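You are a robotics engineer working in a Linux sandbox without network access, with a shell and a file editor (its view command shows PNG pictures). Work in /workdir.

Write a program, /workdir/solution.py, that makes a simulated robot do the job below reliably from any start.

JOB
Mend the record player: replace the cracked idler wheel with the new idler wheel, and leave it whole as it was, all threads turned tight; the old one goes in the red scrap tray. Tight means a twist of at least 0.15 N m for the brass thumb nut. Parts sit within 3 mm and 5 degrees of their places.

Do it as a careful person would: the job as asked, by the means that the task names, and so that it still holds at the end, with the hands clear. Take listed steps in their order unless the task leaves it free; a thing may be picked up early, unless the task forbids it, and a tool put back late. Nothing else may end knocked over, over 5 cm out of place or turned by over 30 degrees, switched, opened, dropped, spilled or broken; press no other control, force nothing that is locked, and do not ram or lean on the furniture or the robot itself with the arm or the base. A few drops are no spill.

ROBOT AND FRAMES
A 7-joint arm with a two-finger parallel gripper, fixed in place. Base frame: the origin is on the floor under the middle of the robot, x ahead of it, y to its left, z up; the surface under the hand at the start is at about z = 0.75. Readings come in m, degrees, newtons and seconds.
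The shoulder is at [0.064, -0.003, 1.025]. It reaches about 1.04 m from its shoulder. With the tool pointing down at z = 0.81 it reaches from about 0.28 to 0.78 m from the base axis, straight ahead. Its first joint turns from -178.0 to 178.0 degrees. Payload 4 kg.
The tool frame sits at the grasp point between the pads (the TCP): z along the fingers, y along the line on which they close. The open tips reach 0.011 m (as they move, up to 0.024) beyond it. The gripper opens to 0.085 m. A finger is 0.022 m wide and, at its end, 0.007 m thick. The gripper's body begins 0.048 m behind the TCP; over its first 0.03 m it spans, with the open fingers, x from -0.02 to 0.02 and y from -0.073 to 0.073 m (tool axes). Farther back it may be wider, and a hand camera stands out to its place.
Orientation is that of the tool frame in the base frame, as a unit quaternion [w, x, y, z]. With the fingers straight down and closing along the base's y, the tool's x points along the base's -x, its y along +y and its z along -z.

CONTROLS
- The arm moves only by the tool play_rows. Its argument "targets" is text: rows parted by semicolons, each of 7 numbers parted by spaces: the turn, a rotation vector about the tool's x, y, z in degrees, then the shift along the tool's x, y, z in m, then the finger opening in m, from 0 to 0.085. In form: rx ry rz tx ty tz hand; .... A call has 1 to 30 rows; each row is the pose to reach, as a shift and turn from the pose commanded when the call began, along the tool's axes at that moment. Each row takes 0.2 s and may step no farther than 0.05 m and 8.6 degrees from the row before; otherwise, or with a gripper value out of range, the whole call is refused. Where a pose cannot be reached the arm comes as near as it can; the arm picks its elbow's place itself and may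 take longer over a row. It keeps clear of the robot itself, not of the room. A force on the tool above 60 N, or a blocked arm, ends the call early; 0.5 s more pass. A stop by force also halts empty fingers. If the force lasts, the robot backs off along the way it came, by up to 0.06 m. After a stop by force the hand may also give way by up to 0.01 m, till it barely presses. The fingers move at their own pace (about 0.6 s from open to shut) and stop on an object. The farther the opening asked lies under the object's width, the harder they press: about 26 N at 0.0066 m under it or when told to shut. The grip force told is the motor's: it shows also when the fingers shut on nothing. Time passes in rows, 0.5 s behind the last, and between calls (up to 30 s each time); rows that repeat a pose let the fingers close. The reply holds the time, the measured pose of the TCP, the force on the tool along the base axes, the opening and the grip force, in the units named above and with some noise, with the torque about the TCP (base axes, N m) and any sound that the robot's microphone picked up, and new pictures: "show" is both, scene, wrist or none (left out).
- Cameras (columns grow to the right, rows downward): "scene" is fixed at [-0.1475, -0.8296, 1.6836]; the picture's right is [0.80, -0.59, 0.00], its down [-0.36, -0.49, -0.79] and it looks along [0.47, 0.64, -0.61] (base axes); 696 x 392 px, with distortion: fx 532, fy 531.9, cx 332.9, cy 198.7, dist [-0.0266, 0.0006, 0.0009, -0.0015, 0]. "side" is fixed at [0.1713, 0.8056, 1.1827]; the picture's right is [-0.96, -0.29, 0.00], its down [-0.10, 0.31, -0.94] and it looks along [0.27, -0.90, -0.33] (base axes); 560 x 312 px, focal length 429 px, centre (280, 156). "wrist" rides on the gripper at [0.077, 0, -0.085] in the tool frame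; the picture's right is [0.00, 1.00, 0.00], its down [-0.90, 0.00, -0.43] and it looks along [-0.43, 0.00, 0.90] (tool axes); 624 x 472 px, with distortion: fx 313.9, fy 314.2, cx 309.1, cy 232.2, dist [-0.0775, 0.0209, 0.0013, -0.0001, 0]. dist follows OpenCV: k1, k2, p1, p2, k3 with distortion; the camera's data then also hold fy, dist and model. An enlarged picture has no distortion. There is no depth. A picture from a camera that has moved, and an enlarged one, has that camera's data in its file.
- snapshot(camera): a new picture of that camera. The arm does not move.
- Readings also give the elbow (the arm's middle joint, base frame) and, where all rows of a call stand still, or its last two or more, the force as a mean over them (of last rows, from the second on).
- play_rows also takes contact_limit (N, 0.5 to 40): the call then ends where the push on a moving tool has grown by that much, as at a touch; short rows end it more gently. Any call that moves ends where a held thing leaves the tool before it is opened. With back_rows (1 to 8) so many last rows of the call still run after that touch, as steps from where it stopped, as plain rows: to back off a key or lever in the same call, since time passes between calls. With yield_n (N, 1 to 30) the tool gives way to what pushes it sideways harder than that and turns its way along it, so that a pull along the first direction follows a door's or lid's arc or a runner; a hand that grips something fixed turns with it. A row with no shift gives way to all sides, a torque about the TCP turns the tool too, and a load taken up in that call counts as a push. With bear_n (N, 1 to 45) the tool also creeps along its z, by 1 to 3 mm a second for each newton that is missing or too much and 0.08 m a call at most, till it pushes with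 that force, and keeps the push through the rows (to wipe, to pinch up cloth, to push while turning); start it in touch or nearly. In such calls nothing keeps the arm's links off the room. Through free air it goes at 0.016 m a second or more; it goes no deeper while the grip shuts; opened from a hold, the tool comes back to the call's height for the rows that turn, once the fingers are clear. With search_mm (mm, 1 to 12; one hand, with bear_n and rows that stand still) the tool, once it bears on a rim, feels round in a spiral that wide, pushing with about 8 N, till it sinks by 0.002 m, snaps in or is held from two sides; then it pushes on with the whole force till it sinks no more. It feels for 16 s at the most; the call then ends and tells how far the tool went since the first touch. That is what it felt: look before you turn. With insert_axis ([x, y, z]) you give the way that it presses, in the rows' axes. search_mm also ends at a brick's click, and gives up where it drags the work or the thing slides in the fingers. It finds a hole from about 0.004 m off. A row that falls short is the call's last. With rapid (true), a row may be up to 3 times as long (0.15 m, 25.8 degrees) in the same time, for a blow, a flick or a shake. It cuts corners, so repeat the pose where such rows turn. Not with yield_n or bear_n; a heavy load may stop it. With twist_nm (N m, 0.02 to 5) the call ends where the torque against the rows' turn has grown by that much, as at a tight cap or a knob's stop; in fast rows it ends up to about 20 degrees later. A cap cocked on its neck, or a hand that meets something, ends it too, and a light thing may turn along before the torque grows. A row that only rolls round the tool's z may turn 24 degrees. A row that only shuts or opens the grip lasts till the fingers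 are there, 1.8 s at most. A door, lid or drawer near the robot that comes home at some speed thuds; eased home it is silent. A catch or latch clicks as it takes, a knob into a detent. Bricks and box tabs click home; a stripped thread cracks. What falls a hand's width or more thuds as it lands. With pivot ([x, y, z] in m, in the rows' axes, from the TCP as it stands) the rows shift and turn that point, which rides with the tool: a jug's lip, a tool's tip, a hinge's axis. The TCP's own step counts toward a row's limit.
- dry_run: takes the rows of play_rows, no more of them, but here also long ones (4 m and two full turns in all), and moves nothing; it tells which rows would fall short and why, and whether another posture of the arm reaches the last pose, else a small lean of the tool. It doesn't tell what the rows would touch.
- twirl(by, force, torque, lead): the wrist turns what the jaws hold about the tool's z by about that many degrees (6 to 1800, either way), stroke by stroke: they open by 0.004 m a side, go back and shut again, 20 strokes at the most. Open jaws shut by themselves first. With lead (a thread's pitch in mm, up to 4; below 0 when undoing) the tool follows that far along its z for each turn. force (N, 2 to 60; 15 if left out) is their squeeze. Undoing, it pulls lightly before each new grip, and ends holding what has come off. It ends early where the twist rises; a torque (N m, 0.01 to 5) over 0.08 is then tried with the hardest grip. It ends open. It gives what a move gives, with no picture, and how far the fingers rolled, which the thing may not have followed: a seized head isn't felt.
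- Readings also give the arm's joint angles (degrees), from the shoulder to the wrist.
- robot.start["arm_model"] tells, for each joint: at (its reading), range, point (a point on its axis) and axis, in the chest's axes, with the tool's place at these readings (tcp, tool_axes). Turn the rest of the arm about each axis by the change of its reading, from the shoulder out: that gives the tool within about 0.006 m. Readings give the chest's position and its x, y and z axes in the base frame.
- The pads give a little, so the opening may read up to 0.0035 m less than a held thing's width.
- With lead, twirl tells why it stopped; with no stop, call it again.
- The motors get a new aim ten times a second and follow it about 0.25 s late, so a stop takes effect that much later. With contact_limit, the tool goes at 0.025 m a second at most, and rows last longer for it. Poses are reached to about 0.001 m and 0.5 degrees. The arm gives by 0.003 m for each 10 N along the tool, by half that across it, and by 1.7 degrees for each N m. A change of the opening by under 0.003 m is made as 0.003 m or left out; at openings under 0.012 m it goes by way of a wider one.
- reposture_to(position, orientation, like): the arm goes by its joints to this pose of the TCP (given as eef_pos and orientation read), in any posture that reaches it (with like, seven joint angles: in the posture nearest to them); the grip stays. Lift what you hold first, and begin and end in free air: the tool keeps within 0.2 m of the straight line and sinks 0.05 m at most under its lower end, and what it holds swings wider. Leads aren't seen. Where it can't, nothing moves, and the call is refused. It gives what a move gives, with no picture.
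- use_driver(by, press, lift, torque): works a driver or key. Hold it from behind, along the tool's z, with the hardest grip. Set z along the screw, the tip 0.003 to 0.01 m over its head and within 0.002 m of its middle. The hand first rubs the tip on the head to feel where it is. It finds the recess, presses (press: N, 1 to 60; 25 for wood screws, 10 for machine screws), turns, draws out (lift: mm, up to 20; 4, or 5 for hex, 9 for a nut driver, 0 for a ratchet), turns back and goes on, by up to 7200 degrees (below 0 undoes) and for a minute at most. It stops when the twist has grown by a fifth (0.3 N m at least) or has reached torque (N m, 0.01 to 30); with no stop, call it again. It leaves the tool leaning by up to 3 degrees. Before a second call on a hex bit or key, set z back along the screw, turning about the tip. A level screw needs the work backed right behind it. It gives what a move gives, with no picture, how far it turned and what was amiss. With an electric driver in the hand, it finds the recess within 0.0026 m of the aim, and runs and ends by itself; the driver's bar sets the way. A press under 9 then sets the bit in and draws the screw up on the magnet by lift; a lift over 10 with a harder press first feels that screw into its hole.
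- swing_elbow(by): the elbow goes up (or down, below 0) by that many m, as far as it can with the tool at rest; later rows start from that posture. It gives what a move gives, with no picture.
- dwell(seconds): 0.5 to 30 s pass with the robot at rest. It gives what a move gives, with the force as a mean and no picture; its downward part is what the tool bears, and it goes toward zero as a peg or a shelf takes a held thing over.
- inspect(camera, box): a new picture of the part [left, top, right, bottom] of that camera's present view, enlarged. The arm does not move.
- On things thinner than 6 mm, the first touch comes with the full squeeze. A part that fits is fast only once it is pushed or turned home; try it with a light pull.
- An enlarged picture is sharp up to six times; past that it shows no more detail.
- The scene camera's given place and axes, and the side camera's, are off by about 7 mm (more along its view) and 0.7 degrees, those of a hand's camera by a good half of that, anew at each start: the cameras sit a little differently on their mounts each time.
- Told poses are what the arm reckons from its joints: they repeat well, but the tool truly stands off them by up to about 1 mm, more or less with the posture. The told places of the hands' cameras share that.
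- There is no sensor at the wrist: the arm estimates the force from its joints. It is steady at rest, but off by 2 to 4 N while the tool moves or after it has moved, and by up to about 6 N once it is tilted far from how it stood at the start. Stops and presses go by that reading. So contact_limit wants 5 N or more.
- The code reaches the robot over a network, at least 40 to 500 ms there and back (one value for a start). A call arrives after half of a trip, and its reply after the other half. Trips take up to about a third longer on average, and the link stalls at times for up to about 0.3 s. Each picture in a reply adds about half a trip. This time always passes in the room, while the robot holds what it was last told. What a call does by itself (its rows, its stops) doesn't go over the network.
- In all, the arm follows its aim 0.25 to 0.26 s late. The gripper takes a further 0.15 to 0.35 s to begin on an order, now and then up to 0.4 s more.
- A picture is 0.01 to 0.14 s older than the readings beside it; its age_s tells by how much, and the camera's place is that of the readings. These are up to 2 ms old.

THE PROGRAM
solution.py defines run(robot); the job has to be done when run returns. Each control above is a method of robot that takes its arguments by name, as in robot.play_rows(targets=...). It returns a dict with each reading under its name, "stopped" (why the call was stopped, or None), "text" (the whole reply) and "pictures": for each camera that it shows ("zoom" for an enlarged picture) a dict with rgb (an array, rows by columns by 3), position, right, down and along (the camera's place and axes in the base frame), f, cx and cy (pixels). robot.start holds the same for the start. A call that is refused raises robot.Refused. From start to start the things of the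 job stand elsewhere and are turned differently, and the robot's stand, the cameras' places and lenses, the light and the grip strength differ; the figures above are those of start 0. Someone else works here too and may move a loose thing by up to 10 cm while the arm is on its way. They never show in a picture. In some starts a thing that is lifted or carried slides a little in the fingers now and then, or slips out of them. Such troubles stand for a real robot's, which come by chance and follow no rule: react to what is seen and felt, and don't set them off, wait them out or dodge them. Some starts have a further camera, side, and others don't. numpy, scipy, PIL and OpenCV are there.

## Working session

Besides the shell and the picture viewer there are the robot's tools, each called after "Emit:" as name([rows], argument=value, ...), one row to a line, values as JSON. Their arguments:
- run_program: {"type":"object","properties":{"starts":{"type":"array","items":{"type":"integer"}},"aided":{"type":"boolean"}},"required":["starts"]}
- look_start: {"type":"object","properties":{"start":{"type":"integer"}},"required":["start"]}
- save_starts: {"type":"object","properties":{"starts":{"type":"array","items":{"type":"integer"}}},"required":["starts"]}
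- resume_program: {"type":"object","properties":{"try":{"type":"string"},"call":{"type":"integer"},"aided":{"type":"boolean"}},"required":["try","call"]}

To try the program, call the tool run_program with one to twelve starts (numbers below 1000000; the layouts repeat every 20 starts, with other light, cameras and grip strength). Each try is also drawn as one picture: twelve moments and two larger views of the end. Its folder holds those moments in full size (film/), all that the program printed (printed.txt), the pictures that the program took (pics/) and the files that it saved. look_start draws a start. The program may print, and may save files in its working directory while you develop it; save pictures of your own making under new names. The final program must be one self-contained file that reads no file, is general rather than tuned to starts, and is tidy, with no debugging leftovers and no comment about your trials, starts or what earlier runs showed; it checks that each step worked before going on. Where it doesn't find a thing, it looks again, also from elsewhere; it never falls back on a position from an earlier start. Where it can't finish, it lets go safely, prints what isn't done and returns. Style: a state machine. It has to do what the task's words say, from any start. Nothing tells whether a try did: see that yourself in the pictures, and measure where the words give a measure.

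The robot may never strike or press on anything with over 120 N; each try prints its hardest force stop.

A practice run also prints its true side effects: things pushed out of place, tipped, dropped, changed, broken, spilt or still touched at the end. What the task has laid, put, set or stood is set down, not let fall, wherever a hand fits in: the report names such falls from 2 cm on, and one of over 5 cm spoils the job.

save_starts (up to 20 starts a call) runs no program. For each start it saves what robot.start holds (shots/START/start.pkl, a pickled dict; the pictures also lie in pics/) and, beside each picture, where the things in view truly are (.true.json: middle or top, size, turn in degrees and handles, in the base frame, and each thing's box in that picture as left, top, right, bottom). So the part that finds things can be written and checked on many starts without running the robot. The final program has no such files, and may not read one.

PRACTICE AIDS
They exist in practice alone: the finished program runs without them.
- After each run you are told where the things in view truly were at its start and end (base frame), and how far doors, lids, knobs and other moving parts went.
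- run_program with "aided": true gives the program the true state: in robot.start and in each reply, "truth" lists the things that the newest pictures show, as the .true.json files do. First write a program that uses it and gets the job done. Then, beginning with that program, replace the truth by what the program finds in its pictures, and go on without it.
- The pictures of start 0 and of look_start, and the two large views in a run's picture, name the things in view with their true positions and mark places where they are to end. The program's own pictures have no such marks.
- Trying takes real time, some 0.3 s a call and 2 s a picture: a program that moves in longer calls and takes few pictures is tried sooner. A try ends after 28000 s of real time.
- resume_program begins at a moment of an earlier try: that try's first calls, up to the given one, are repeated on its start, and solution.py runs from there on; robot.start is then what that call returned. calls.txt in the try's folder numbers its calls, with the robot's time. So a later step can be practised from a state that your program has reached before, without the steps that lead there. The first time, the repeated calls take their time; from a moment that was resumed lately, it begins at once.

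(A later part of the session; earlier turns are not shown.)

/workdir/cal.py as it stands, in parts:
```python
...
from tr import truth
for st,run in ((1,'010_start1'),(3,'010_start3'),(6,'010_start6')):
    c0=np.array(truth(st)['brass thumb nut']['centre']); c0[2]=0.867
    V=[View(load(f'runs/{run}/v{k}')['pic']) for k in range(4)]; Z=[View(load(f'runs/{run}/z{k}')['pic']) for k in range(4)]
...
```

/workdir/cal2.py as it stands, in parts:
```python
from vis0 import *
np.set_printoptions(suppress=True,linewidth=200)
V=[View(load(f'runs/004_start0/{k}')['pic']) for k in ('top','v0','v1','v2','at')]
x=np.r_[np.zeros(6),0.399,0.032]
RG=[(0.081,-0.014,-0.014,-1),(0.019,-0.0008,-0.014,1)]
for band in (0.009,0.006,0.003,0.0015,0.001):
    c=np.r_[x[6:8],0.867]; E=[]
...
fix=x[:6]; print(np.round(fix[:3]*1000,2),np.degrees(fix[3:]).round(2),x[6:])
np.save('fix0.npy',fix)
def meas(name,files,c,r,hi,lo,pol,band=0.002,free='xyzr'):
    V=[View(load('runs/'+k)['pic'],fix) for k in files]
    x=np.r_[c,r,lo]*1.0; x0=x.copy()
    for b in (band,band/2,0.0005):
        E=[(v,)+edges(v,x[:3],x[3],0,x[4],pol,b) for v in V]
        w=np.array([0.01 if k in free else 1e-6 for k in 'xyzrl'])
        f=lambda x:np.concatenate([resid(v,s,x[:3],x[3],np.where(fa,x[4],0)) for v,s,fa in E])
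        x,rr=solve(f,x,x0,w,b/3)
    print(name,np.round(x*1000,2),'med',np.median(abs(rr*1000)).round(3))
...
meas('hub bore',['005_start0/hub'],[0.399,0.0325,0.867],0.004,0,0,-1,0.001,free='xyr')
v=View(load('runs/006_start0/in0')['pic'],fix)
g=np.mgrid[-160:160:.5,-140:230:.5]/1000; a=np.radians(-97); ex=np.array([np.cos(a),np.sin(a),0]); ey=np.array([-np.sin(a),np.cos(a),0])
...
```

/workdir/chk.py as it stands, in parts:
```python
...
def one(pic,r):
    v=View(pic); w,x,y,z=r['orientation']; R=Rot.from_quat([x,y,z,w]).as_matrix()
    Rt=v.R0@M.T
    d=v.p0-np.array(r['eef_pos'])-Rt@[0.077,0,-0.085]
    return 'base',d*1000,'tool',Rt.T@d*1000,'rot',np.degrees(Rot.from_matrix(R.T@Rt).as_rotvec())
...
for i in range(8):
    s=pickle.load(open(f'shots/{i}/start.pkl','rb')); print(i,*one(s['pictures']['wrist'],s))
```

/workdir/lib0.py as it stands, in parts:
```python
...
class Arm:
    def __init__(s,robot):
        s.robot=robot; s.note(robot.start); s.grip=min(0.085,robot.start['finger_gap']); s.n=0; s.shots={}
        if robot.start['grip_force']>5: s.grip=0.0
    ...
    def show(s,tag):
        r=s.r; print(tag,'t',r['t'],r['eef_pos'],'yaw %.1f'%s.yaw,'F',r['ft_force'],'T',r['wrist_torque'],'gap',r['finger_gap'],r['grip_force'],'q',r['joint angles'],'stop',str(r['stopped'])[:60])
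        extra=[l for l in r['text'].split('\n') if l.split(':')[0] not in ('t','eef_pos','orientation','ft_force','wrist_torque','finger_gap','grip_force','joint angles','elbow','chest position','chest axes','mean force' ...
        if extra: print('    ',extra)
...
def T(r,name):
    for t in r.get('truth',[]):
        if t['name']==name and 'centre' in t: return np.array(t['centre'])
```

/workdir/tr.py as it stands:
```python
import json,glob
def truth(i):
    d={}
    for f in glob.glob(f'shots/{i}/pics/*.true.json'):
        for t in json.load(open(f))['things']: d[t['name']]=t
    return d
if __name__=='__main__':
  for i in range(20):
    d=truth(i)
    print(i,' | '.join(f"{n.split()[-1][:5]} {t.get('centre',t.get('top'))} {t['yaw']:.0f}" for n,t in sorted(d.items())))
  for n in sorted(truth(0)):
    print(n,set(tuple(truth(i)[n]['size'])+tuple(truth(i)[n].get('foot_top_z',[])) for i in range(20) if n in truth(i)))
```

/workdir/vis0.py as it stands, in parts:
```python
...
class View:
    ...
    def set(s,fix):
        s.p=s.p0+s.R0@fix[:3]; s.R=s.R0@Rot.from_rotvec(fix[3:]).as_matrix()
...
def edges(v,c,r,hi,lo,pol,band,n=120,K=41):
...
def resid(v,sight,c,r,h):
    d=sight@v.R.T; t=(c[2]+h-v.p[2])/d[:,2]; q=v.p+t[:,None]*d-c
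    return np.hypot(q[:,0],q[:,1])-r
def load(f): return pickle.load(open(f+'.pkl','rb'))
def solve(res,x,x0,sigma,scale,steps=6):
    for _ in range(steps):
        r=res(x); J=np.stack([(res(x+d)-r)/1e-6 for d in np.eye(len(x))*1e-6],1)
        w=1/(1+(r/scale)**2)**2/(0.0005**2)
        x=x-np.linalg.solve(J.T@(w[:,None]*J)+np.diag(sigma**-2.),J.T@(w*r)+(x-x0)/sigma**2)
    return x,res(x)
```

```bash
cd /workdir; cat > cal4.py <<'E'
from vis0 import *
from tr import truth
np.set_printoptions(suppress=True,linewidth=200,precision=2)
a=np.arctan2(0.4302,0.9027); M=np.array([[0,1,0],[-np.cos(a),0,-np.sin(a)],[-np.sin(a),0,np.cos(a)]]).T
def off(d):
    v=View(d['pic']); return v.p0-np.array(d['r']['eef_pos'])-v.R0@M.T@[0.077,0,-0.085]
RG=[(0.081,-0.014,-0.014,-1)]
for st,run,ks in ((0,'004_start0',('top','v0','v1','v2','at')),(1,'010_start1',0),(3,'010_start3',0),(6,'010_start6',0)):
  for mode in 'ab':
    D=[load(f'runs/{run}/{k}') for k in ks or ('top','v0','v1','v2','v3')]
    m=np.mean([off(d) for d in D],0); V=[View(d['pic']) for d in D]
    for v,d in zip(V,D): v.p0=v.p0-(off(d) if mode=='a' else m)
    c0=truth(st)['brass thumb nut']['centre'][:2]
    x0=x=np.r_[np.zeros(6),c0,0.081]
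    for band in (0.012,0.008,0.004,0.002,0.0015):
        c=np.r_[x[6:8],0.867]; E=[]
        for v in V:
            v.set(x[:6])
            for g in RG: E.append((v,g)+edges(v,c,*g,band))
        def f(x):
            c=np.r_[x[6:8],0.867]; o=[]
            for v,g,s,fa in E:
                v.set(x[:6]); o.append(resid(v,s,c,x[8],np.where(fa,g[2],g[1])))
            return np.concatenate(o)
        x,r=solve(f,x,x0,np.array([.004]*3+[.004]*3+[.05]*2+[0.002]),band/2)
    print(st,mode,x[:3]*1000,np.degrees(x[3:6]),(x[6:8]-c0)*1000,x[8]*1000,np.median(abs(r))*1000,m*1000)
    if st==0 and mode=='b': np.save('fix0.npy',np.r_[x[:6],m])
    for v,g,sg,fa in E:
        t,_=solve(lambda d:resid(v,sg,c+d,x[8],g[1]),np.zeros(3),np.zeros(3),np.ones(3),0.0005); print('   ',t*1000,end='')
    print()
E
python3 cal4.py; python3 - <<'E'
s=open('/workdir/cal2.py').read()
i=s.index('def meas'); s="from vis0 import *\nnp.set_printoptions(suppress=True,linewidth=200)\nF=np.load('fix0.npy')\ndef mk(f):\n    v=View(load('runs/'+f)['pic']); v.p0-=F[6:]; v.set(F[:6]); return v\n"+s[i:]
s=s.replace("View(load('runs/'+k)['pic'],fix)","mk(k)").replace("View(load('runs/006_start0/in0')['pic'],fix)","mk('006_start0/in0')").replace("w,b/3)","w,b/2,12)").replace("(band,band/2,0.0005)","(band,band,band/2,0.0005)")
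open('/workdir/cal2.py','w').write(s)
E
python3 cal2.py
```

```text
0 a [-2.39 -0.31  8.4 ] [0.16 0.04 0.05] [-0.23 -0.07] 80.76229407692685 0.10779968457420158 [ 0.54 -1.6  -0.31]
    [ 0.03 -0.05 -0.09]    [-0.17  0.09  0.06]    [ 0.05 -0.12 -0.11]    [0.04 0.07 0.13]    [-0.03 -0.06 -0.03]
0 b [-2.06 -0.92  8.54] [ 0.03 -0.01  0.01] [-0.18 -0.16] 80.69849604968235 0.14723502338416516 [ 0.54 -1.6  -0.31]
    [-0.04  0.02 -0.31]    [0.16 0.06 0.22]    [-0.22 -0.04  0.08]    [ 0.05 -0.13  0.01]    [ 0.03  0.13 -0.14]
1 a [-0.4  -1.13 -6.75] [-0.13  0.17  0.1 ] [0.11 0.91] 80.75108691785557 0.1061556335450603 [-1.23 -0.88 -0.46]
    [ 0.11 -0.02 -0.03]    [ 0.04 -0.07  0.01]    [ 0.06 -0.02 -0.05]    [-0.18  0.05 -0.03]    [ 0.03 -0.01  0.06]
1 b [-0.67 -1.04 -6.87] [-0.08  0.22  0.07] [0.23 0.95] 80.76308303901895 0.11362306187118199 [-1.23 -0.88 -0.46]
    [ 0.02  0.05 -0.05]    [ 0.08 -0.1   0.2 ]    [-0.01 -0.06 -0.28]    [ 0.01 -0.07  0.1 ]    [-0.03 -0.04  0.04]
3 a [ 2.64 -2.78  7.19] [0.06 0.17 0.04] [-0.02  0.31] 80.59549270705699 0.13379943924701765 [ 1.61 -1.36 -0.24]
    [0.06 0.   0.1 ]    [ 0.08 -0.12 -0.08]    [0.14 0.1  0.07]    [-0.09  0.03 -0.12]    [-0.2   0.02  0.06]
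3 b [ 2.37 -2.28  6.9 ] [0.19 0.17 0.07] [-0.14  0.46] 80.69733409214604 0.10478364031402815 [ 1.61 -1.36 -0.24]
    [-0.1  -0.02  0.03]    [-0.09  0.03 -0.14]    [-0.04 -0.01  0.07]    [ 0.14 -0.01 -0.07]    [0.   0.04 0.1 ]
6 a [ 1.91 -2.29  0.58] [-0.34  0.03  0.05] [0.13 0.27] 80.666891960806 0.13024533646712605 [-1.26 -0.76 -0.31]
    [-0.11  0.03  0.14]    [-0.17  0.   -0.14]    [-0.06 -0.05  0.21]    [ 0.2   0.01 -0.08]    [-0.03  0.07 -0.07]
6 b [ 2.43 -2.57  1.04] [-0.36 -0.07 -0.01] [0.2  0.36] 80.47133413725464 0.10692908916676291 [-1.26 -0.76 -0.31]
    [-0.02 -0.03  0.2 ]    [-0.04 -0.02  0.  ]    [-0.02 -0.02  0.1 ]    [ 0.11  0.12 -0.14]    [-0.07 -0.07 -0.13]
old inner [352.52   2.32 835.32  17.59  -0.  ] med 0.158
old outer [352.38   2.19 834.48  24.83  -7.58] med 0.141
cap top [352.3    2.19 847.01   7.89   0.  ] med 0.126
cap sil [352.37   2.18 846.93   7.93 -11.23] med 0.118
motor top [376.45 -15.9  834.48   2.67  -0.  ] med 0.165
motor base [376.17 -15.94 820.95  10.95  -0.  ] med 0.134
collar [398.78  31.94 827.75  10.9   -8.05] med 0.162
post top [351.78   2.22 843.39   2.04   0.  ] med 0.043
post base [351.48   2.24 823.58   7.12  -0.  ] med 0.061
old bore [351.67   2.31 833.2    4.28   0.  ] med 0.075
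new inner [590.57 289.03 775.57  17.46  -0.  ] med 0.053
new outer [590.61 289.04 775.08  24.8   -8.  ] med 0.067
new bore [590.55 289.02 775.5    4.21   0.  ] med 0.031
nut [359.71 248.73 762.    12.6  -10.68] med 0.158
nut bore [359.65 248.99 762.     3.24   0.  ] med 0.045
hub bore [398.15  31.89 867.     3.7    0.  ] med 0.175
```

```bash
mkdir -p /workdir/src; cd /workdir/src; cat > a_model.py <<'E'
"""Mends the record player by replacing its cracked idler wheel.

A state machine takes off the thumb nut, the platter and the keeper cap, swaps the wheel and puts
everything back. Parts are found and measured by their circular edges in the hand camera, which is
first calibrated on the platter. Lengths are in metres, angles in degrees unless said otherwise.
"""
from collections import Counter, namedtuple

import cv2
import numpy as np
from scipy.spatial.transform import Rotation

UP = np.array([0.0, 0.0, 1.0])
FINGERS_DOWN = np.diag([-1.0, 1.0, -1.0])
ROUGH_TABLE = 0.75

# ---------------------------------------------------------------------------------------------
# The things of the job
# ---------------------------------------------------------------------------------------------

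# A circular edge about (x, y) in a part's frame. Where its wall faces the camera it is seen at the
# height "bottom", elsewhere at "top". Contrast: 1 brighter inside, -1 darker inside, 0 either.
Ring = namedtuple('Ring', 'radius top bottom contrast x y', defaults=(0.0, 0.0))

# A round part, with its origin in the middle of its top. It is searched for by its first ring and
# gripped across "width" with the fingertips "depth" under its top.
Part = namedtuple('Part', 'name rings radius height width depth opening')

NUT = Part('thumb nut', (Ring(0.0127, 0, -0.0115, 0), Ring(0.0032, 0, 0, 0)),
           0.013, 0.012, 0.026, 0.010, 0.042)
CAP = Part('keeper cap', (Ring(0.0079, -0.0005, -0.0120, 0), Ring(0.0075, -0.0003, -0.0003, 0)),
           0.008, 0.0123, 0.016, 0.010, 0.034)
PLATTER = Part('platter', (Ring(0.0807, -0.014, -0.014, -1), Ring(0.0189, -0.0008, -0.014, 1)),
               0.085, 0.042, 0.038, 0.012, 0.058)
OLD_WHEEL = Part('cracked idler wheel', (Ring(0.0175, 0, 0, 0), Ring(0.0249, -0.0007, -0.0085, 0)),
                 0.025, 0.009, 0.050, 0.008, 0.066)
NEW_WHEEL = Part('new idler wheel', (Ring(0.0175, 0, 0, 1), Ring(0.0249, -0.0007, -0.0085, 0)),
                 0.025, 0.009, 0.050, 0.008, 0.066)

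# The player's frame lies on the deck under the spindle, x toward the tone arm, y to the back.
DECK_HEIGHT = 0.070
BODY_MIDDLE, BODY_HALF = (0.045, -0.006), (0.150, 0.115)
SPINDLE, SPINDLE_TOP = (0.0, 0.0), 0.060
POST, POST_TOP = (0.0351, -0.0425), 0.024
MOTOR, MOTOR_TOP = (0.0502, -0.0166), 0.0146
KNOBS, KNOB_TOP = ((0.123, -0.086), (0.161, -0.086)), 0.014
ARM_MIDDLE, ARM_HALF, ARM_TOP = (0.158, 0.015), (0.014, 0.072), 0.046
COLLAR = Ring(0.011, 0.008, 0.0, -1)
DECK_RINGS = (COLLAR, Ring(0.002, SPINDLE_TOP, SPINDLE_TOP, 0),
              Ring(0.011, 0.001, 0.0, -1, *MOTOR), Ring(0.002, POST_TOP, POST_TOP, 0, *POST))
NUT_REST, CAP_REST = (0.110, 0.025), (0.090, -0.050)

# Where each part's top lies in the player's frame when it is fitted.
SEATS = {NEW_WHEEL: (*POST, 0.0152), OLD_WHEEL: (*POST, 0.0152), CAP: (*POST, 0.0275),
         PLATTER: (*SPINDLE, 0.047), NUT: (*SPINDLE, 0.059)}
THREAD_PITCH, THREAD_LENGTH = 0.001, 0.006
TIGHTENING_TWIST = 0.3
CAP_PUSH = 18.0

TRAY_HALF, TRAY_RIM, TRAY_FLOOR = (0.065, 0.055), 0.028, 0.004
BOARD_RADIUS, BOARD_TOP, PEG_SEAT = 0.078, 0.010, 0.0255


class Setback(Exception):
    """A step did not work and may be tried again."""


# ---------------------------------------------------------------------------------------------
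# Geometry
# ---------------------------------------------------------------------------------------------

def wrap(angle):
    return (angle + 180.0) % 360.0 - 180.0


def unit(vector):
    return vector / np.linalg.norm(vector)


def apart(a, b):
    """The level distance between two points."""
    return float(np.hypot(a[0] - b[0], a[1] - b[1]))


def bearing(vector):
    return float(np.degrees(np.arctan2(vector[1], vector[0])))


def level_ray(angle):
    return np.array([np.cos(np.radians(angle)), np.sin(np.radians(angle)), 0.0])


def turn(axis, angle):
    return Rotation.from_rotvec(np.asarray(axis) * np.radians(angle)).as_matrix()


def tip_over(axis):
    """The least rotation that takes the vertical to the given axis."""
    hinge = np.cross(UP, axis)
    sine = np.linalg.norm(hinge)
    return turn(hinge / sine, np.degrees(np.arctan2(sine, axis[2]))) if sine > 1e-9 else np.eye(3)


class Pose:
    """A place p and a rotation R."""

    def __init__(self, p, R=np.eye(3)):
        self.p, self.R = np.array(p, float), R

    def __matmul__(self, other):
        return Pose(self.p + self.R @ other.p, self.R @ other.R)

    def inverse(self):
        return Pose(-self.R.T @ self.p, self.R.T)

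    def outward(self, points):
        return np.asarray(points) @ self.R.T + self.p

    def inward(self, points):
        return (np.asarray(points) - self.p) @ self.R

    def shifted(self, shift):
        return Pose(self.p + shift, self.R)

    def nudged(self, change):
        """This pose after a shift and a rotation vector (radians) along its own axes."""
        return self @ Pose(change[:3], Rotation.from_rotvec(change[3:6]).as_matrix())

    @property
    def axis(self):
        return self.R[:, 2]

    @property
    def tilt(self):
        return float(np.degrees(np.arccos(min(1.0, abs(self.R[2, 2])))))


class Block:
    """An obstacle: a rectangle widened by a radius, up to the height of its frame."""

    def __init__(self, frame, half=(0.0, 0.0), radius=0.0):
        self.frame, self.half, self.radius = frame, np.array(half), radius
        self.top = frame.p[2]

    def distance(self, points):
        """The level distance of points from the outline, negative inside it."""
        beyond = np.abs(self.frame.inward(points)[..., :2]) - self.half
        inside = np.minimum(beyond.max(-1), 0.0)
        return np.linalg.norm(np.maximum(beyond, 0.0), axis=-1) + inside - self.radius


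def robust_solve(residuals, x, spread, scale, steps=4):
    """Gauss-Newton steps that discount residuals over scale; x is expected within spread of 0."""
    for _ in range(steps):
        r = residuals(x)
        jacobian = np.stack([(residuals(x + d) - r) / 1e-6 for d in 1e-6 * np.eye(len(x))], 1)
        weight = (0.0007 * (1.0 + (r / scale) ** 2)) ** -2.0
        normal = jacobian.T @ (weight[:, None] * jacobian) + np.diag(spread ** -2.0)
        x = x - np.linalg.solve(normal, jacobian.T @ (weight * r) + x / spread ** 2)
    return x


E
cat > b_vision.py <<'E'
# ---------------------------------------------------------------------------------------------
# Vision
# ---------------------------------------------------------------------------------------------

RING_POINTS = 72
RING_RAYS = np.array([level_ray(a) for a in np.arange(RING_POINTS) * 360.0 / RING_POINTS])

# How far a fit may stray from its first guess: along x, y, z, then about them (radians).
LYING_FLAT = np.array([0.01, 0.01, 0.0003, 1e-5, 1e-5, 1e-5])
ANY_HEIGHT = np.array([0.01, 0.01, 0.02, 1e-5, 1e-5, 1e-5])
ANY_TILT = np.array([0.01, 0.01, 0.02, 0.3, 0.3, 1e-5])
TURNED = np.array([0.01, 0.01, 0.0003, 1e-5, 1e-5, 0.1])

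Match = namedtuple('Match', 'pose support')


def told_camera(picture):
    u, _, vt = np.linalg.svd(np.array([picture[k] for k in ('right', 'down', 'along')], float).T)
    return Pose(picture['position'], u @ vt)


class View:
    """A picture with the pose of its camera and, for the hand camera, that of the tool."""

    def __init__(self, picture, camera, tool=None):
        self.rgb = picture['rgb'].astype(np.float32)
        self.camera, self.tool = camera, tool
        self.focal = np.array([picture['f'], picture.get('fy', picture['f'])])
        self.centre = np.array([picture['cx'], picture['cy']])
        self.distortion = picture.get('dist', np.zeros(5))

    def project(self, points):
        q = self.camera.inward(points)
        x, y = np.moveaxis(np.clip(q[..., :2] / np.maximum(q[..., 2:], 1e-3), -2, 2), -1, 0)
        k1, k2, p1, p2, k3 = self.distortion
        r2 = x * x + y * y
        gain = 1 + r2 * (k1 + r2 * (k2 + r2 * k3))
        return self.centre + self.focal * np.stack([
            x * gain + 2 * p1 * x * y + p2 * (r2 + 2 * x * x),
            y * gain + 2 * p2 * x * y + p1 * (r2 + 2 * y * y)], -1)

    def pixel(self, point):
        """The size of a pixel at that point."""
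        return max(self.camera.inward(point)[2], 0.05) / self.focal[0]

    def colours(self, points):
        """The colours seen at a 2-D array of points, NaN outside the picture."""
        uv = self.project(points).astype(np.float32)
        return cv2.remap(self.rgb, uv[..., 0], uv[..., 1], cv2.INTER_LINEAR,
                         borderValue=(np.nan,) * 3)

    def colour_round(self, pose, radius, height=0.0):
        """The median colour on a circle about a part's axis."""
        seen = self.colours(pose.outward(radius * RING_RAYS + height * UP)[None])[0]
        seen = seen[np.isfinite(seen[:, 0])]
        return np.median(seen, 0) + 1.0 if len(seen) else np.ones(3)


def level_grid(centre, reach, step):
    ticks = np.arange(-reach, reach, step)
    return np.stack(np.broadcast_arrays(centre[0] + ticks, centre[1] + ticks[:, None], centre[2]), -1)


def trace(view, ring, pose, band):
    """Sight lines to the strongest edges within band of a ring, and the heights they belong to."""
    middle = np.array([ring.x, ring.y, 0.0])
    facing = RING_RAYS @ (pose.inward(view.camera.p) - middle) > ring.radius
    heights = np.where(facing, ring.bottom, ring.top)
    on_ring = middle + ring.radius * RING_RAYS + heights[:, None] * UP
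    pixel = view.pixel(pose.p)
    step = max(0.5 * pixel, band / 24)
    count = int(max(band, 2 * pixel) / step)
    offsets = step * np.arange(-count - 3, count + 4)
    profiles = view.colours(pose.outward(on_ring[:, None] + offsets[:, None] * RING_RAYS[:, None]))
    in_view = np.isfinite(profiles).all((1, 2))
    change = 6.0 * np.gradient(cv2.GaussianBlur(np.nan_to_num(profiles), (0, 1), 1.5), axis=1)
    strength = np.linalg.norm(change, axis=2) / 3 ** 0.5
    if ring.contrast:
        strength *= ring.contrast * change.sum(2) < 0
    peak = strength[:, 3:-3].argmax(1) + 3
    before, at, after = (strength[np.arange(RING_POINTS), peak + k] for k in (-1, 0, 1))
    between = 0.5 * (before - after) / np.minimum(before - 2 * at + after, -1e-6)
    found = in_view & (at > 5.0) & (at >= before) & (at >= after)
    edge = on_ring + (offsets[peak] + step * between)[:, None] * RING_RAYS
    return view.camera.inward(pose.outward(edge[found])), heights[found]


def misfit(camera, ring, sights, heights):
    """How far traced edges lie outside their ring, for a camera pose in the part's frame."""
    rays = sights @ camera.R.T
    hits = camera.p + ((heights - camera.p[2]) / rays[:, 2])[:, None] * rays
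    return np.hypot(hits[:, 0] - ring.x, hits[:, 1] - ring.y) - ring.radius


def support(view, rings, pose):
    """The share of the rings that shows as an edge where this pose puts it."""
    camera, pixel = pose.inverse() @ view.camera, view.pixel(pose.p)
    tolerance = max(0.0004, 0.6 * pixel)
    errors = [misfit(camera, ring, *trace(view, ring, pose, 2.5 * tolerance)) for ring in rings]
    return np.mean([np.sum(np.abs(e) < tolerance) for e in errors]) / RING_POINTS


def fit_rings(view, rings, guess, spread, slack=0.002):
    """Lays a part's rings onto the edges within about slack of a guessed pose."""
    change = np.zeros(6)
    for share in (1.0, 0.6, 0.3, 0.15):
        pose = guess.nudged(change)
        bands = [max(0.0007, min(share * slack * (1 + 25 * ring.radius), 0.5 * ring.radius))
                 for ring in rings]
        edges = [trace(view, ring, pose, band) for ring, band in zip(rings, bands)]

        def residuals(x):
            camera = guess.nudged(x).inverse() @ view.camera
            return np.concatenate([misfit(camera, r, *e) for r, e in zip(rings, edges)])

        scale = 0.5 * max(max(bands), view.pixel(pose.p))
        change = robust_solve(residuals, change, spread, scale)
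    pose = guess.nudged(change)
    return Match(pose, support(view, rings, pose))


def circle_centres(view, ring, centre, reach, count):
    """The likeliest origins, at the height of centre, of a level part that shows this ring."""
    step = ring.radius / 10
    grid = level_grid(centre + ring.top * UP, reach + ring.radius, step)
    plan = view.colours(grid)
    seen = cv2.erode(np.isfinite(plan[..., 0]).astype(np.uint8), np.ones((7, 7)))
    plan = cv2.GaussianBlur(np.nan_to_num(plan), (0, 0), 0.7)
    slope = np.gradient(plan, axis=1) + 1j * np.gradient(plan, axis=0)
    grain = (slope ** 2).sum(2)
    grain *= seen / (np.abs(grain) + 40.0)
    y, x = np.mgrid[-13:14, -13:14]
    band = np.exp(-0.5 * ((np.hypot(x, y) - 10) / 0.9) ** 2)
    template = band / band.sum() * np.exp(2j * np.arctan2(y, x))
    score = sum(cv2.filter2D(np.float32(of(grain)), -1, np.float32(of(template)))
                for of in (np.real, np.imag))
    peaks = np.argwhere((score >= cv2.dilate(score, np.ones((7, 7)))) & (score > 0.15))
    best = sorted(map(tuple, peaks), key=lambda at: -score[at])[:count]
    return [grid[at] - ring.top * UP for at in best]


def warmth(colour):
    return (colour[0] - colour[2]) / (colour[0] + colour[2])


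def has_its_colours(view, part, pose, grey):
    """Whether the colours at a pose are the part's; grey is how the camera sees the table."""
    def at(radius, height=0.0):
        return view.colour_round(pose, radius, height) / grey

    if part is PLATTER:
        mat, hub = at(0.05, -0.014), at(0.016)
        return mat.mean() < 0.7 * hub.mean() and mat[0] > mat[1]
    if part is NEW_WHEEL:
        return at(0.021).mean() < min(0.6, 0.8 * at(0.011).mean())
    if part is OLD_WHEEL:
        return warmth(at(0.021)) > max(0.15, warmth(at(0.013)) + 0.08)
    toward = unit(pose.inward(view.camera.p) * [1, 1, 0])
    wall = view.colour_round(pose @ Pose(toward * part.radius), 0.001, -0.5 * part.height) / grey
    top = at(0.6 * part.radius)
    if part is NUT:
        return max(warmth(top), warmth(wall)) > 0.3 and top[1] > 0.55 * top[0]
    return top.mean() > 0.9 and warmth(top) < 0.16 and wall[1] > 0.8 * wall[0]


def is_red(colours):
    red, green, blue = np.moveaxis(np.nan_to_num(colours), -1, 0)
    return (red > 1.45 * green + 10) & (red > 1.35 * blue + 10) & (green < 1.25 * blue + 8)


def is_teal(colours):
    red, green, blue = np.moveaxis(np.nan_to_num(colours), -1, 0)
    return (green > 1.25 * red + 5) & (blue > 1.15 * red + 5)


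def player_frame(view, origin):
    """The player's frame at this origin, turned to match its teal case and its two red knobs."""
    along = np.linspace(-0.9, 0.9, 20)
    rim = [(x, y) for a in along for s in (-1, 1) for x, y in ((a, s), (s, a))]
    case = np.c_[BODY_MIDDLE + np.array(rim) * np.subtract(BODY_HALF, 0.004), np.full(80, -0.004)]
    knobs = np.concatenate([(*k, 0.5 * KNOB_TOP) + 0.008 * RING_RAYS[::6] for k in KNOBS])
    frames = [Pose(origin, turn(UP, angle)) for angle in range(360)]
    teal = is_teal(view.colours(np.array([f.outward(case) for f in frames]))).mean(1)
    red = is_red(view.colours(np.array([f.outward(knobs) for f in frames]))).mean(1)
    score = np.convolve(np.tile(teal + 0.5 * red, 3), [0.25, 0.5, 0.25], 'same')[360:720]
    return Match(frames[score.argmax()], score.max())


def find_tray(view, centre, reach):
    """The frame of the red tray's floor, if the whole tray shows; centre lies on the table."""
    step = 0.002
    grid = level_grid(centre + 0.8 * TRAY_RIM * UP, reach, step)
    red = cv2.morphologyEx(is_red(view.colours(grid)).astype(np.uint8), cv2.MORPH_CLOSE, np.ones((5, 5)))
    for outline in cv2.findContours(red, cv2.RETR_EXTERNAL, cv2.CHAIN_APPROX_SIMPLE)[0]:
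        middle, size, angle = cv2.minAreaRect(outline)
        if np.abs(np.sort(size)[::-1] * step / 2 - TRAY_HALF).max() < 0.009:
            x, y = grid[0, 0, :2] + step * np.array(middle)
            return Pose((x, y, centre[2] + TRAY_FLOOR), turn(UP, angle + 90 * (size[0] < size[1])))
    return None


def table_grey(view, player):
    """The colour of the table top round the player."""
    grid = level_grid(player.outward((*BODY_MIDDLE, -DECK_HEIGHT)), 0.3, 0.005)
    gap = Block(player @ Pose((*BODY_MIDDLE, 0)), BODY_HALF).distance(grid)
    seen = view.colours(grid)[(gap > 0.04) & (gap < 0.13)]
    seen = seen[np.isfinite(seen[:, 0])]
    plain = seen[(np.ptp(seen, axis=1) < 0.25 * seen.max(1)) & (seen.mean(1) > 70)]
    return np.median(plain if len(plain) else seen, 0)


def bare_table(view, grid, grey):
    """Which points of a level grid show plain table top."""
    plan = np.nan_to_num(view.colours(grid)) / grey
    brightness = plan.mean(2)
    tint = np.ptp(cv2.GaussianBlur(plan, (0, 0), 1.0), axis=2) / (brightness + 0.01)
    smooth = np.log(cv2.GaussianBlur(brightness, (0, 0), 0.8) + 0.05)
    edge = np.hypot(*np.gradient(smooth))
    return (brightness > 0.55) & (brightness < 1.4) & (tint < 0.13) & (edge < 0.04)


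E
cat > c_arm.py <<'E'
# ---------------------------------------------------------------------------------------------
# The arm and its hand camera
# ---------------------------------------------------------------------------------------------

FULL_OPENING = 0.085


def tip_reach(opening):
    """How far the fingertips stand out beyond the tool point."""
    return np.sqrt(0.0575 ** 2 - (opening / 2 - 0.0055) ** 2) - 0.033


def hand_points(opening):
    """Points on the fingers, the body, the camera and its line of sight, in the tool's frame."""
    side, tip = opening / 2, tip_reach(opening)
    sections = [(0.011, side, tip), (0.011, side + 0.007, tip), (0.011, side + 0.012, tip - 0.012),
                (0.014, side + 0.018, tip - 0.035), (0.019, side + 0.030, tip - 0.050),
                (0.020, 0.073, -0.048)]
    fingers = [(a * x, b * y, z) for x, y, z in sections for a in (-1, 0, 1) for b in (-1, 1)]
    camera = [(x, y, -0.065) for x in (0.06, 0.11) for y in (-0.025, 0.0, 0.025)]
    return np.array(fingers + camera + [(0.025, 0.0, -0.005), (0.045, 0.0, -0.035)])


def tool_pose(point, yaw, axis=UP):
    """The tool at a point, its fingers pointing against axis."""
    return Pose(point, tip_over(axis) @ turn(UP, yaw) @ FINGERS_DOWN)


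def yaw_of(tool):
    return bearing(-(tip_over(-tool.axis).T @ tool.R)[:, 0])


class Arm:
    """Moves the tool, watches the grip and takes the hand camera's pictures."""

    def __init__(self, robot):
        self.robot = robot
        self.opening = FULL_OPENING
        self.held = None
        self.note(robot.start)
        model = robot.start['arm_model']
        joints = np.array(model['point']) + robot.start['chest position']
        self.shoulder = np.array([*joints[0, :2], joints[1, 2]])
        self.span = np.linalg.norm(joints[3] - joints[1]) + np.linalg.norm(joints[5] - joints[3])
        self.hand_length = np.linalg.norm(joints[5] - self.pose.p)
        picture = robot.start['pictures']['wrist']
        self.told_mount = self.mount = self.pose.inverse() @ told_camera(picture)
        self.lens = View(picture, self.mount)

    def note(self, reply):
        w, x, y, z = reply['orientation']
        self.pose = Pose(reply['eef_pos'], Rotation.from_quat([x, y, z, w]).as_matrix())
        self.reply = reply
        return reply

    def azimuth(self, point):
        return bearing(point - self.shoulder)

    def roll(self, tool):
        """The wrist's roll for a tool pose: 0 with the camera on the side away from the robot."""
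        return wrap(yaw_of(tool) - self.azimuth(tool.p) + 180.0)

    def facing(self, point, roll):
        return tool_pose(point, self.azimuth(point) + roll - 180.0)

    def reaches(self, tool):
        wrist = tool.p - self.hand_length * tool.axis
        return 0.27 < np.linalg.norm(wrist - self.shoulder) < self.span - 0.012

    def within_reach(self, tool):
        """The pose, leaned toward the robot as far as it takes to reach it."""
        hinge = level_ray(self.azimuth(tool.p) - 90.0)
        leaned = (Pose(tool.p, turn(hinge, lean) @ tool.R) for lean in range(0, 45))
        return next((pose for pose in leaned if self.reaches(pose)), tool)

    def play(self, poses, origin=None, **options):
        """Runs rows through the poses and raises a setback if the held part is gone."""
        origin = (origin or self.pose).inverse()
        rows = []
        for pose in poses:
            step = origin @ pose
            numbers = (*Rotation.from_matrix(step.R).as_rotvec(degrees=True), *step.p, self.opening)
            rows.append(' '.join(f'{n:.5f}' for n in numbers))
        self.note(self.robot.play_rows(targets=';'.join(rows), **options))
        if self.held and not self.grips(self.held):
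            lost, self.held = self.held, None
            raise Setback(f'the {lost.name} left the fingers')
        return self.reply['stopped']

    def grips(self, part):
        return -0.0045 < self.reply['finger_gap'] - part.width < 0.003

    def set_opening(self, opening):
        self.opening = opening
        self.play([self.pose])

    def line(self, start, roll, goal, pace):
        """Poses from start to goal that ease in and out and keep the wrist off its stops."""
        swing = wrap(self.azimuth(goal.p) - self.azimuth(start.p)) + self.roll(goal) - roll
        angle = abs(swing) + np.degrees(np.linalg.norm(goal.axis - start.axis))
        count = int(np.ceil(max(np.linalg.norm(goal.p - start.p) / pace, angle / 8.0, 0.1)))
        weights = [1] if count == 1 else [0.4] + [1] * (count - 1) + [0.6, 0.25]
        return [tool_pose(start.p + s * (goal.p - start.p), yaw_of(start) + s * swing,
                          -unit(start.axis + s * (goal.axis - start.axis)))
                for s in np.cumsum(weights) / np.sum(weights)]

    def move(self, *goals):
        """Moves through free air along straight lines."""
        wrist = self.reply['joint angles'][6]
        start, roll = self.pose, wrist + wrap(self.roll(self.pose) - wrist)
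        poses = []
        for goal in goals:
            poses += self.line(start, roll, goal, 0.018 if self.held else 0.035)
            start, roll = goal, self.roll(goal)
        poses += [start]
        for first in range(0, len(poses), 30):
            stopped = self.play(poses[first:first + 30], poses[first - 1] if first else None)
            if stopped:
                raise Setback(f'a move ended early: {stopped}')

    def settle(self, goal):
        """Takes out what is left of the error after a move."""
        for _ in range(3):
            if np.linalg.norm(self.pose.p - goal.p) < 0.0004:
                return
            self.move(goal)

    def shift(self, way, **options):
        """Moves by a short way from the commanded pose, which differs from the read one in contact."""
        count = int(np.linalg.norm(way) / 0.02) + 1
        return self.play([self.pose.shifted(way * (k + 1) / count) for k in range(count)], **options)

    def feel(self, way, limit=6.0, expected=None):
        """Moves until something stops the tool and tells whether it did.

        A stop that comes before the expected distance is tested by pressing on a little.
        """
        start, direction, length = self.pose.p, unit(way), np.linalg.norm(way)
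        for _ in range(8):
            left = length - (self.pose.p - start) @ direction
            if left < 0.0005 or not self.shift(left * direction, contact_limit=limit):
                return False
            if expected is not None and (self.pose.p - start) @ direction > expected:
                return True
            before = self.pose.p
            self.shift(0.0015 * direction)
            if (self.pose.p - before) @ direction < 0.0006:
                self.shift(-0.0015 * direction)
                return True
        return True

    def reposture(self, tool):
        """Goes to a pose high above the table with the elbow up and the wrist in mid range."""
        x, y, z, w = Rotation.from_matrix(tool.R).as_quat().tolist()
        like = [self.azimuth(tool.p), 20.0, 0.0, 80.0, 0.0, 80.0, self.roll(tool)]
        self.note(self.robot.reposture_to(position=tool.p.tolist(), orientation=[w, x, y, z], like=like))

    def view(self, picture):
        tool = Pose(self.pose.p, told_camera(picture).R @ self.told_mount.R.T)
        return View(picture, tool @ self.mount, tool)

    def look(self):
        return self.view(self.robot.snapshot(camera='wrist')['pictures']['wrist'])

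    def zoom(self, point, radius):
        """An enlarged picture of what lies within radius of a point."""
        self.lens.camera = self.pose @ self.mount
        size = np.array(self.lens.rgb.shape[1::-1])
        half = size / 2 * np.clip(2 * radius / self.lens.pixel(point) / size[1], 1 / 6, 1.0)
        middle = np.clip(self.lens.project(point), half, size - half)
        box = [int(n) for n in (*(middle - half), *(middle + half))]
        return self.view(self.robot.inspect(camera='wrist', box=box)['pictures']['zoom'])


E
```

```text
(no output)
```

```bash
cd /workdir; ls; ls src; cat src/a_model.py
```

```text
cal.py
cal2.py
cal3.py
cal4.py
chk.py
e1.py
e2.py
e3.py
e4.py
e5.py
e6.py
e7.py
fix0.npy
lib0.py
mont.py
pics
runs
shots
solution.py
src
start0
tr.py
v
vis0.py
a_model.py
b_vision.py
c_arm.py
"""Mends the record player by replacing its cracked idler wheel.

A state machine takes off the thumb nut, the platter and the keeper cap, swaps the wheel and puts
everything back. Parts are found and measured by their circular edges in the hand camera, which is
first calibrated on the platter. Lengths are in metres, angles in degrees unless said otherwise.
"""
from collections import Counter, namedtuple

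import cv2
import numpy as np
from scipy.spatial.transform import Rotation

UP = np.array([0.0, 0.0, 1.0])
FINGERS_DOWN = np.diag([-1.0, 1.0, -1.0])
ROUGH_TABLE = 0.75

# ---------------------------------------------------------------------------------------------
# The things of the job
# ---------------------------------------------------------------------------------------------

# A circular edge about (x, y) in a part's frame. Where its wall faces the camera it is seen at the
# height "bottom", elsewhere at "top". Contrast: 1 brighter inside, -1 darker inside, 0 either.
Ring = namedtuple('Ring', 'radius top bottom contrast x y', defaults=(0.0, 0.0))

# A round part, with its origin in the middle of its top. It is searched for by its first ring and
# gripped across "width" with the fingertips "depth" under its top.
Part = namedtuple('Part', 'name rings radius height width depth opening')

NUT = Part('thumb nut', (Ring(0.0127, 0, -0.0115, 0), Ring(0.0032, 0, 0, 0)),
           0.013, 0.012, 0.026, 0.010, 0.042)
CAP = Part('keeper cap', (Ring(0.0079, -0.0005, -0.0120, 0), Ring(0.0075, -0.0003, -0.0003, 0)),
           0.008, 0.0123, 0.016, 0.010, 0.034)
PLATTER = Part('platter', (Ring(0.0807, -0.014, -0.014, -1), Ring(0.0189, -0.0008, -0.014, 1)),
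               0.085, 0.042, 0.038, 0.012, 0.058)
OLD_WHEEL = Part('cracked idler wheel', (Ring(0.0175, 0, 0, 0), Ring(0.0249, -0.0007, -0.0085, 0)),
                 0.025, 0.009, 0.050, 0.008, 0.066)
NEW_WHEEL = Part('new idler wheel', (Ring(0.0175, 0, 0, 1), Ring(0.0249, -0.0007, -0.0085, 0)),
                 0.025, 0.009, 0.050, 0.008, 0.066)

# The player's frame lies on the deck under the spindle, x toward the tone arm, y to the back.
DECK_HEIGHT = 0.070
BODY_MIDDLE, BODY_HALF = (0.045, -0.006), (0.150, 0.115)
SPINDLE, SPINDLE_TOP = (0.0, 0.0), 0.060
POST, POST_TOP = (0.0351, -0.0425), 0.024
MOTOR, MOTOR_TOP = (0.0502, -0.0166), 0.0146
KNOBS, KNOB_TOP = ((0.123, -0.086), (0.161, -0.086)), 0.014
ARM_MIDDLE, ARM_HALF, ARM_TOP = (0.158, 0.015), (0.014, 0.072), 0.046
COLLAR = Ring(0.011, 0.008, 0.0, -1)
DECK_RINGS = (COLLAR, Ring(0.002, SPINDLE_TOP, SPINDLE_TOP, 0),
              Ring(0.011, 0.001, 0.0, -1, *MOTOR), Ring(0.002, POST_TOP, POST_TOP, 0, *POST))
NUT_REST, CAP_REST = (0.110, 0.025), (0.090, -0.050)

# Where each part's top lies in the player's frame when it is fitted.
SEATS = {NEW_WHEEL: (*POST, 0.0152), OLD_WHEEL: (*POST, 0.0152), CAP: (*POST, 0.0275),
         PLATTER: (*SPINDLE, 0.047), NUT: (*SPINDLE, 0.059)}
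THREAD_PITCH, THREAD_LENGTH = 0.001, 0.006
TIGHTENING_TWIST = 0.3
CAP_PUSH = 18.0

TRAY_HALF, TRAY_RIM, TRAY_FLOOR = (0.065, 0.055), 0.028, 0.004
BOARD_RADIUS, BOARD_TOP, PEG_SEAT = 0.078, 0.010, 0.0255


class Setback(Exception):
    """A step did not work and may be tried again."""


# ---------------------------------------------------------------------------------------------
# Geometry
# ---------------------------------------------------------------------------------------------

def wrap(angle):
    return (angle + 180.0) % 360.0 - 180.0


def unit(vector):
    return vector / np.linalg.norm(vector)


def apart(a, b):
    """The level distance between two points."""
    return float(np.hypot(a[0] - b[0], a[1] - b[1]))


def bearing(vector):
    return float(np.degrees(np.arctan2(vector[1], vector[0])))


def level_ray(angle):
    return np.array([np.cos(np.radians(angle)), np.sin(np.radians(angle)), 0.0])


def turn(axis, angle):
    return Rotation.from_rotvec(np.asarray(axis) * np.radians(angle)).as_matrix()


def tip_over(axis):
    """The least rotation that takes the vertical to the given axis."""
    hinge = np.cross(UP, axis)
    sine = np.linalg.norm(hinge)
    return turn(hinge / sine, np.degrees(np.arctan2(sine, axis[2]))) if sine > 1e-9 else np.eye(3)


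class Pose:
    """A place p and a rotation R."""

    def __init__(self, p, R=np.eye(3)):
        self.p, self.R = np.array(p, float), R

    def __matmul__(self, other):
        return Pose(self.p + self.R @ other.p, self.R @ other.R)

    def inverse(self):
        return Pose(-self.R.T @ self.p, self.R.T)

    def outward(self, points):
        return np.asarray(points) @ self.R.T + self.p

    def inward(self, points):
        return (np.asarray(points) - self.p) @ self.R

    def shifted(self, shift):
        return Pose(self.p + shift, self.R)

    def nudged(self, change):
        """This pose after a shift and a rotation vector (radians) along its own axes."""
        return self @ Pose(change[:3], Rotation.from_rotvec(change[3:6]).as_matrix())

    @property
    def axis(self):
        return self.R[:, 2]

    @property
    def tilt(self):
        return float(np.degrees(np.arccos(min(1.0, abs(self.R[2, 2])))))


class Block:
    """An obstacle: a rectangle widened by a radius, up to the height of its frame."""

    def __init__(self, frame, half=(0.0, 0.0), radius=0.0):
        self.frame, self.half, self.radius = frame, np.array(half), radius
        self.top = frame.p[2]

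    def distance(self, points):
        """The level distance of points from the outline, negative inside it."""
        beyond = np.abs(self.frame.inward(points)[..., :2]) - self.half
        inside = np.minimum(beyond.max(-1), 0.0)
        return np.linalg.norm(np.maximum(beyond, 0.0), axis=-1) + inside - self.radius


def robust_solve(residuals, x, spread, scale, steps=4):
    """Gauss-Newton steps that discount residuals over scale; x is expected within spread of 0."""
    for _ in range(steps):
        r = residuals(x)
        jacobian = np.stack([(residuals(x + d) - r) / 1e-6 for d in 1e-6 * np.eye(len(x))], 1)
        weight = (0.0007 * (1.0 + (r / scale) ** 2)) ** -2.0
        normal = jacobian.T @ (weight[:, None] * jacobian) + np.diag(spread ** -2.0)
        x = x - np.linalg.solve(normal, jacobian.T @ (weight * r) + x / spread ** 2)
    return x
```

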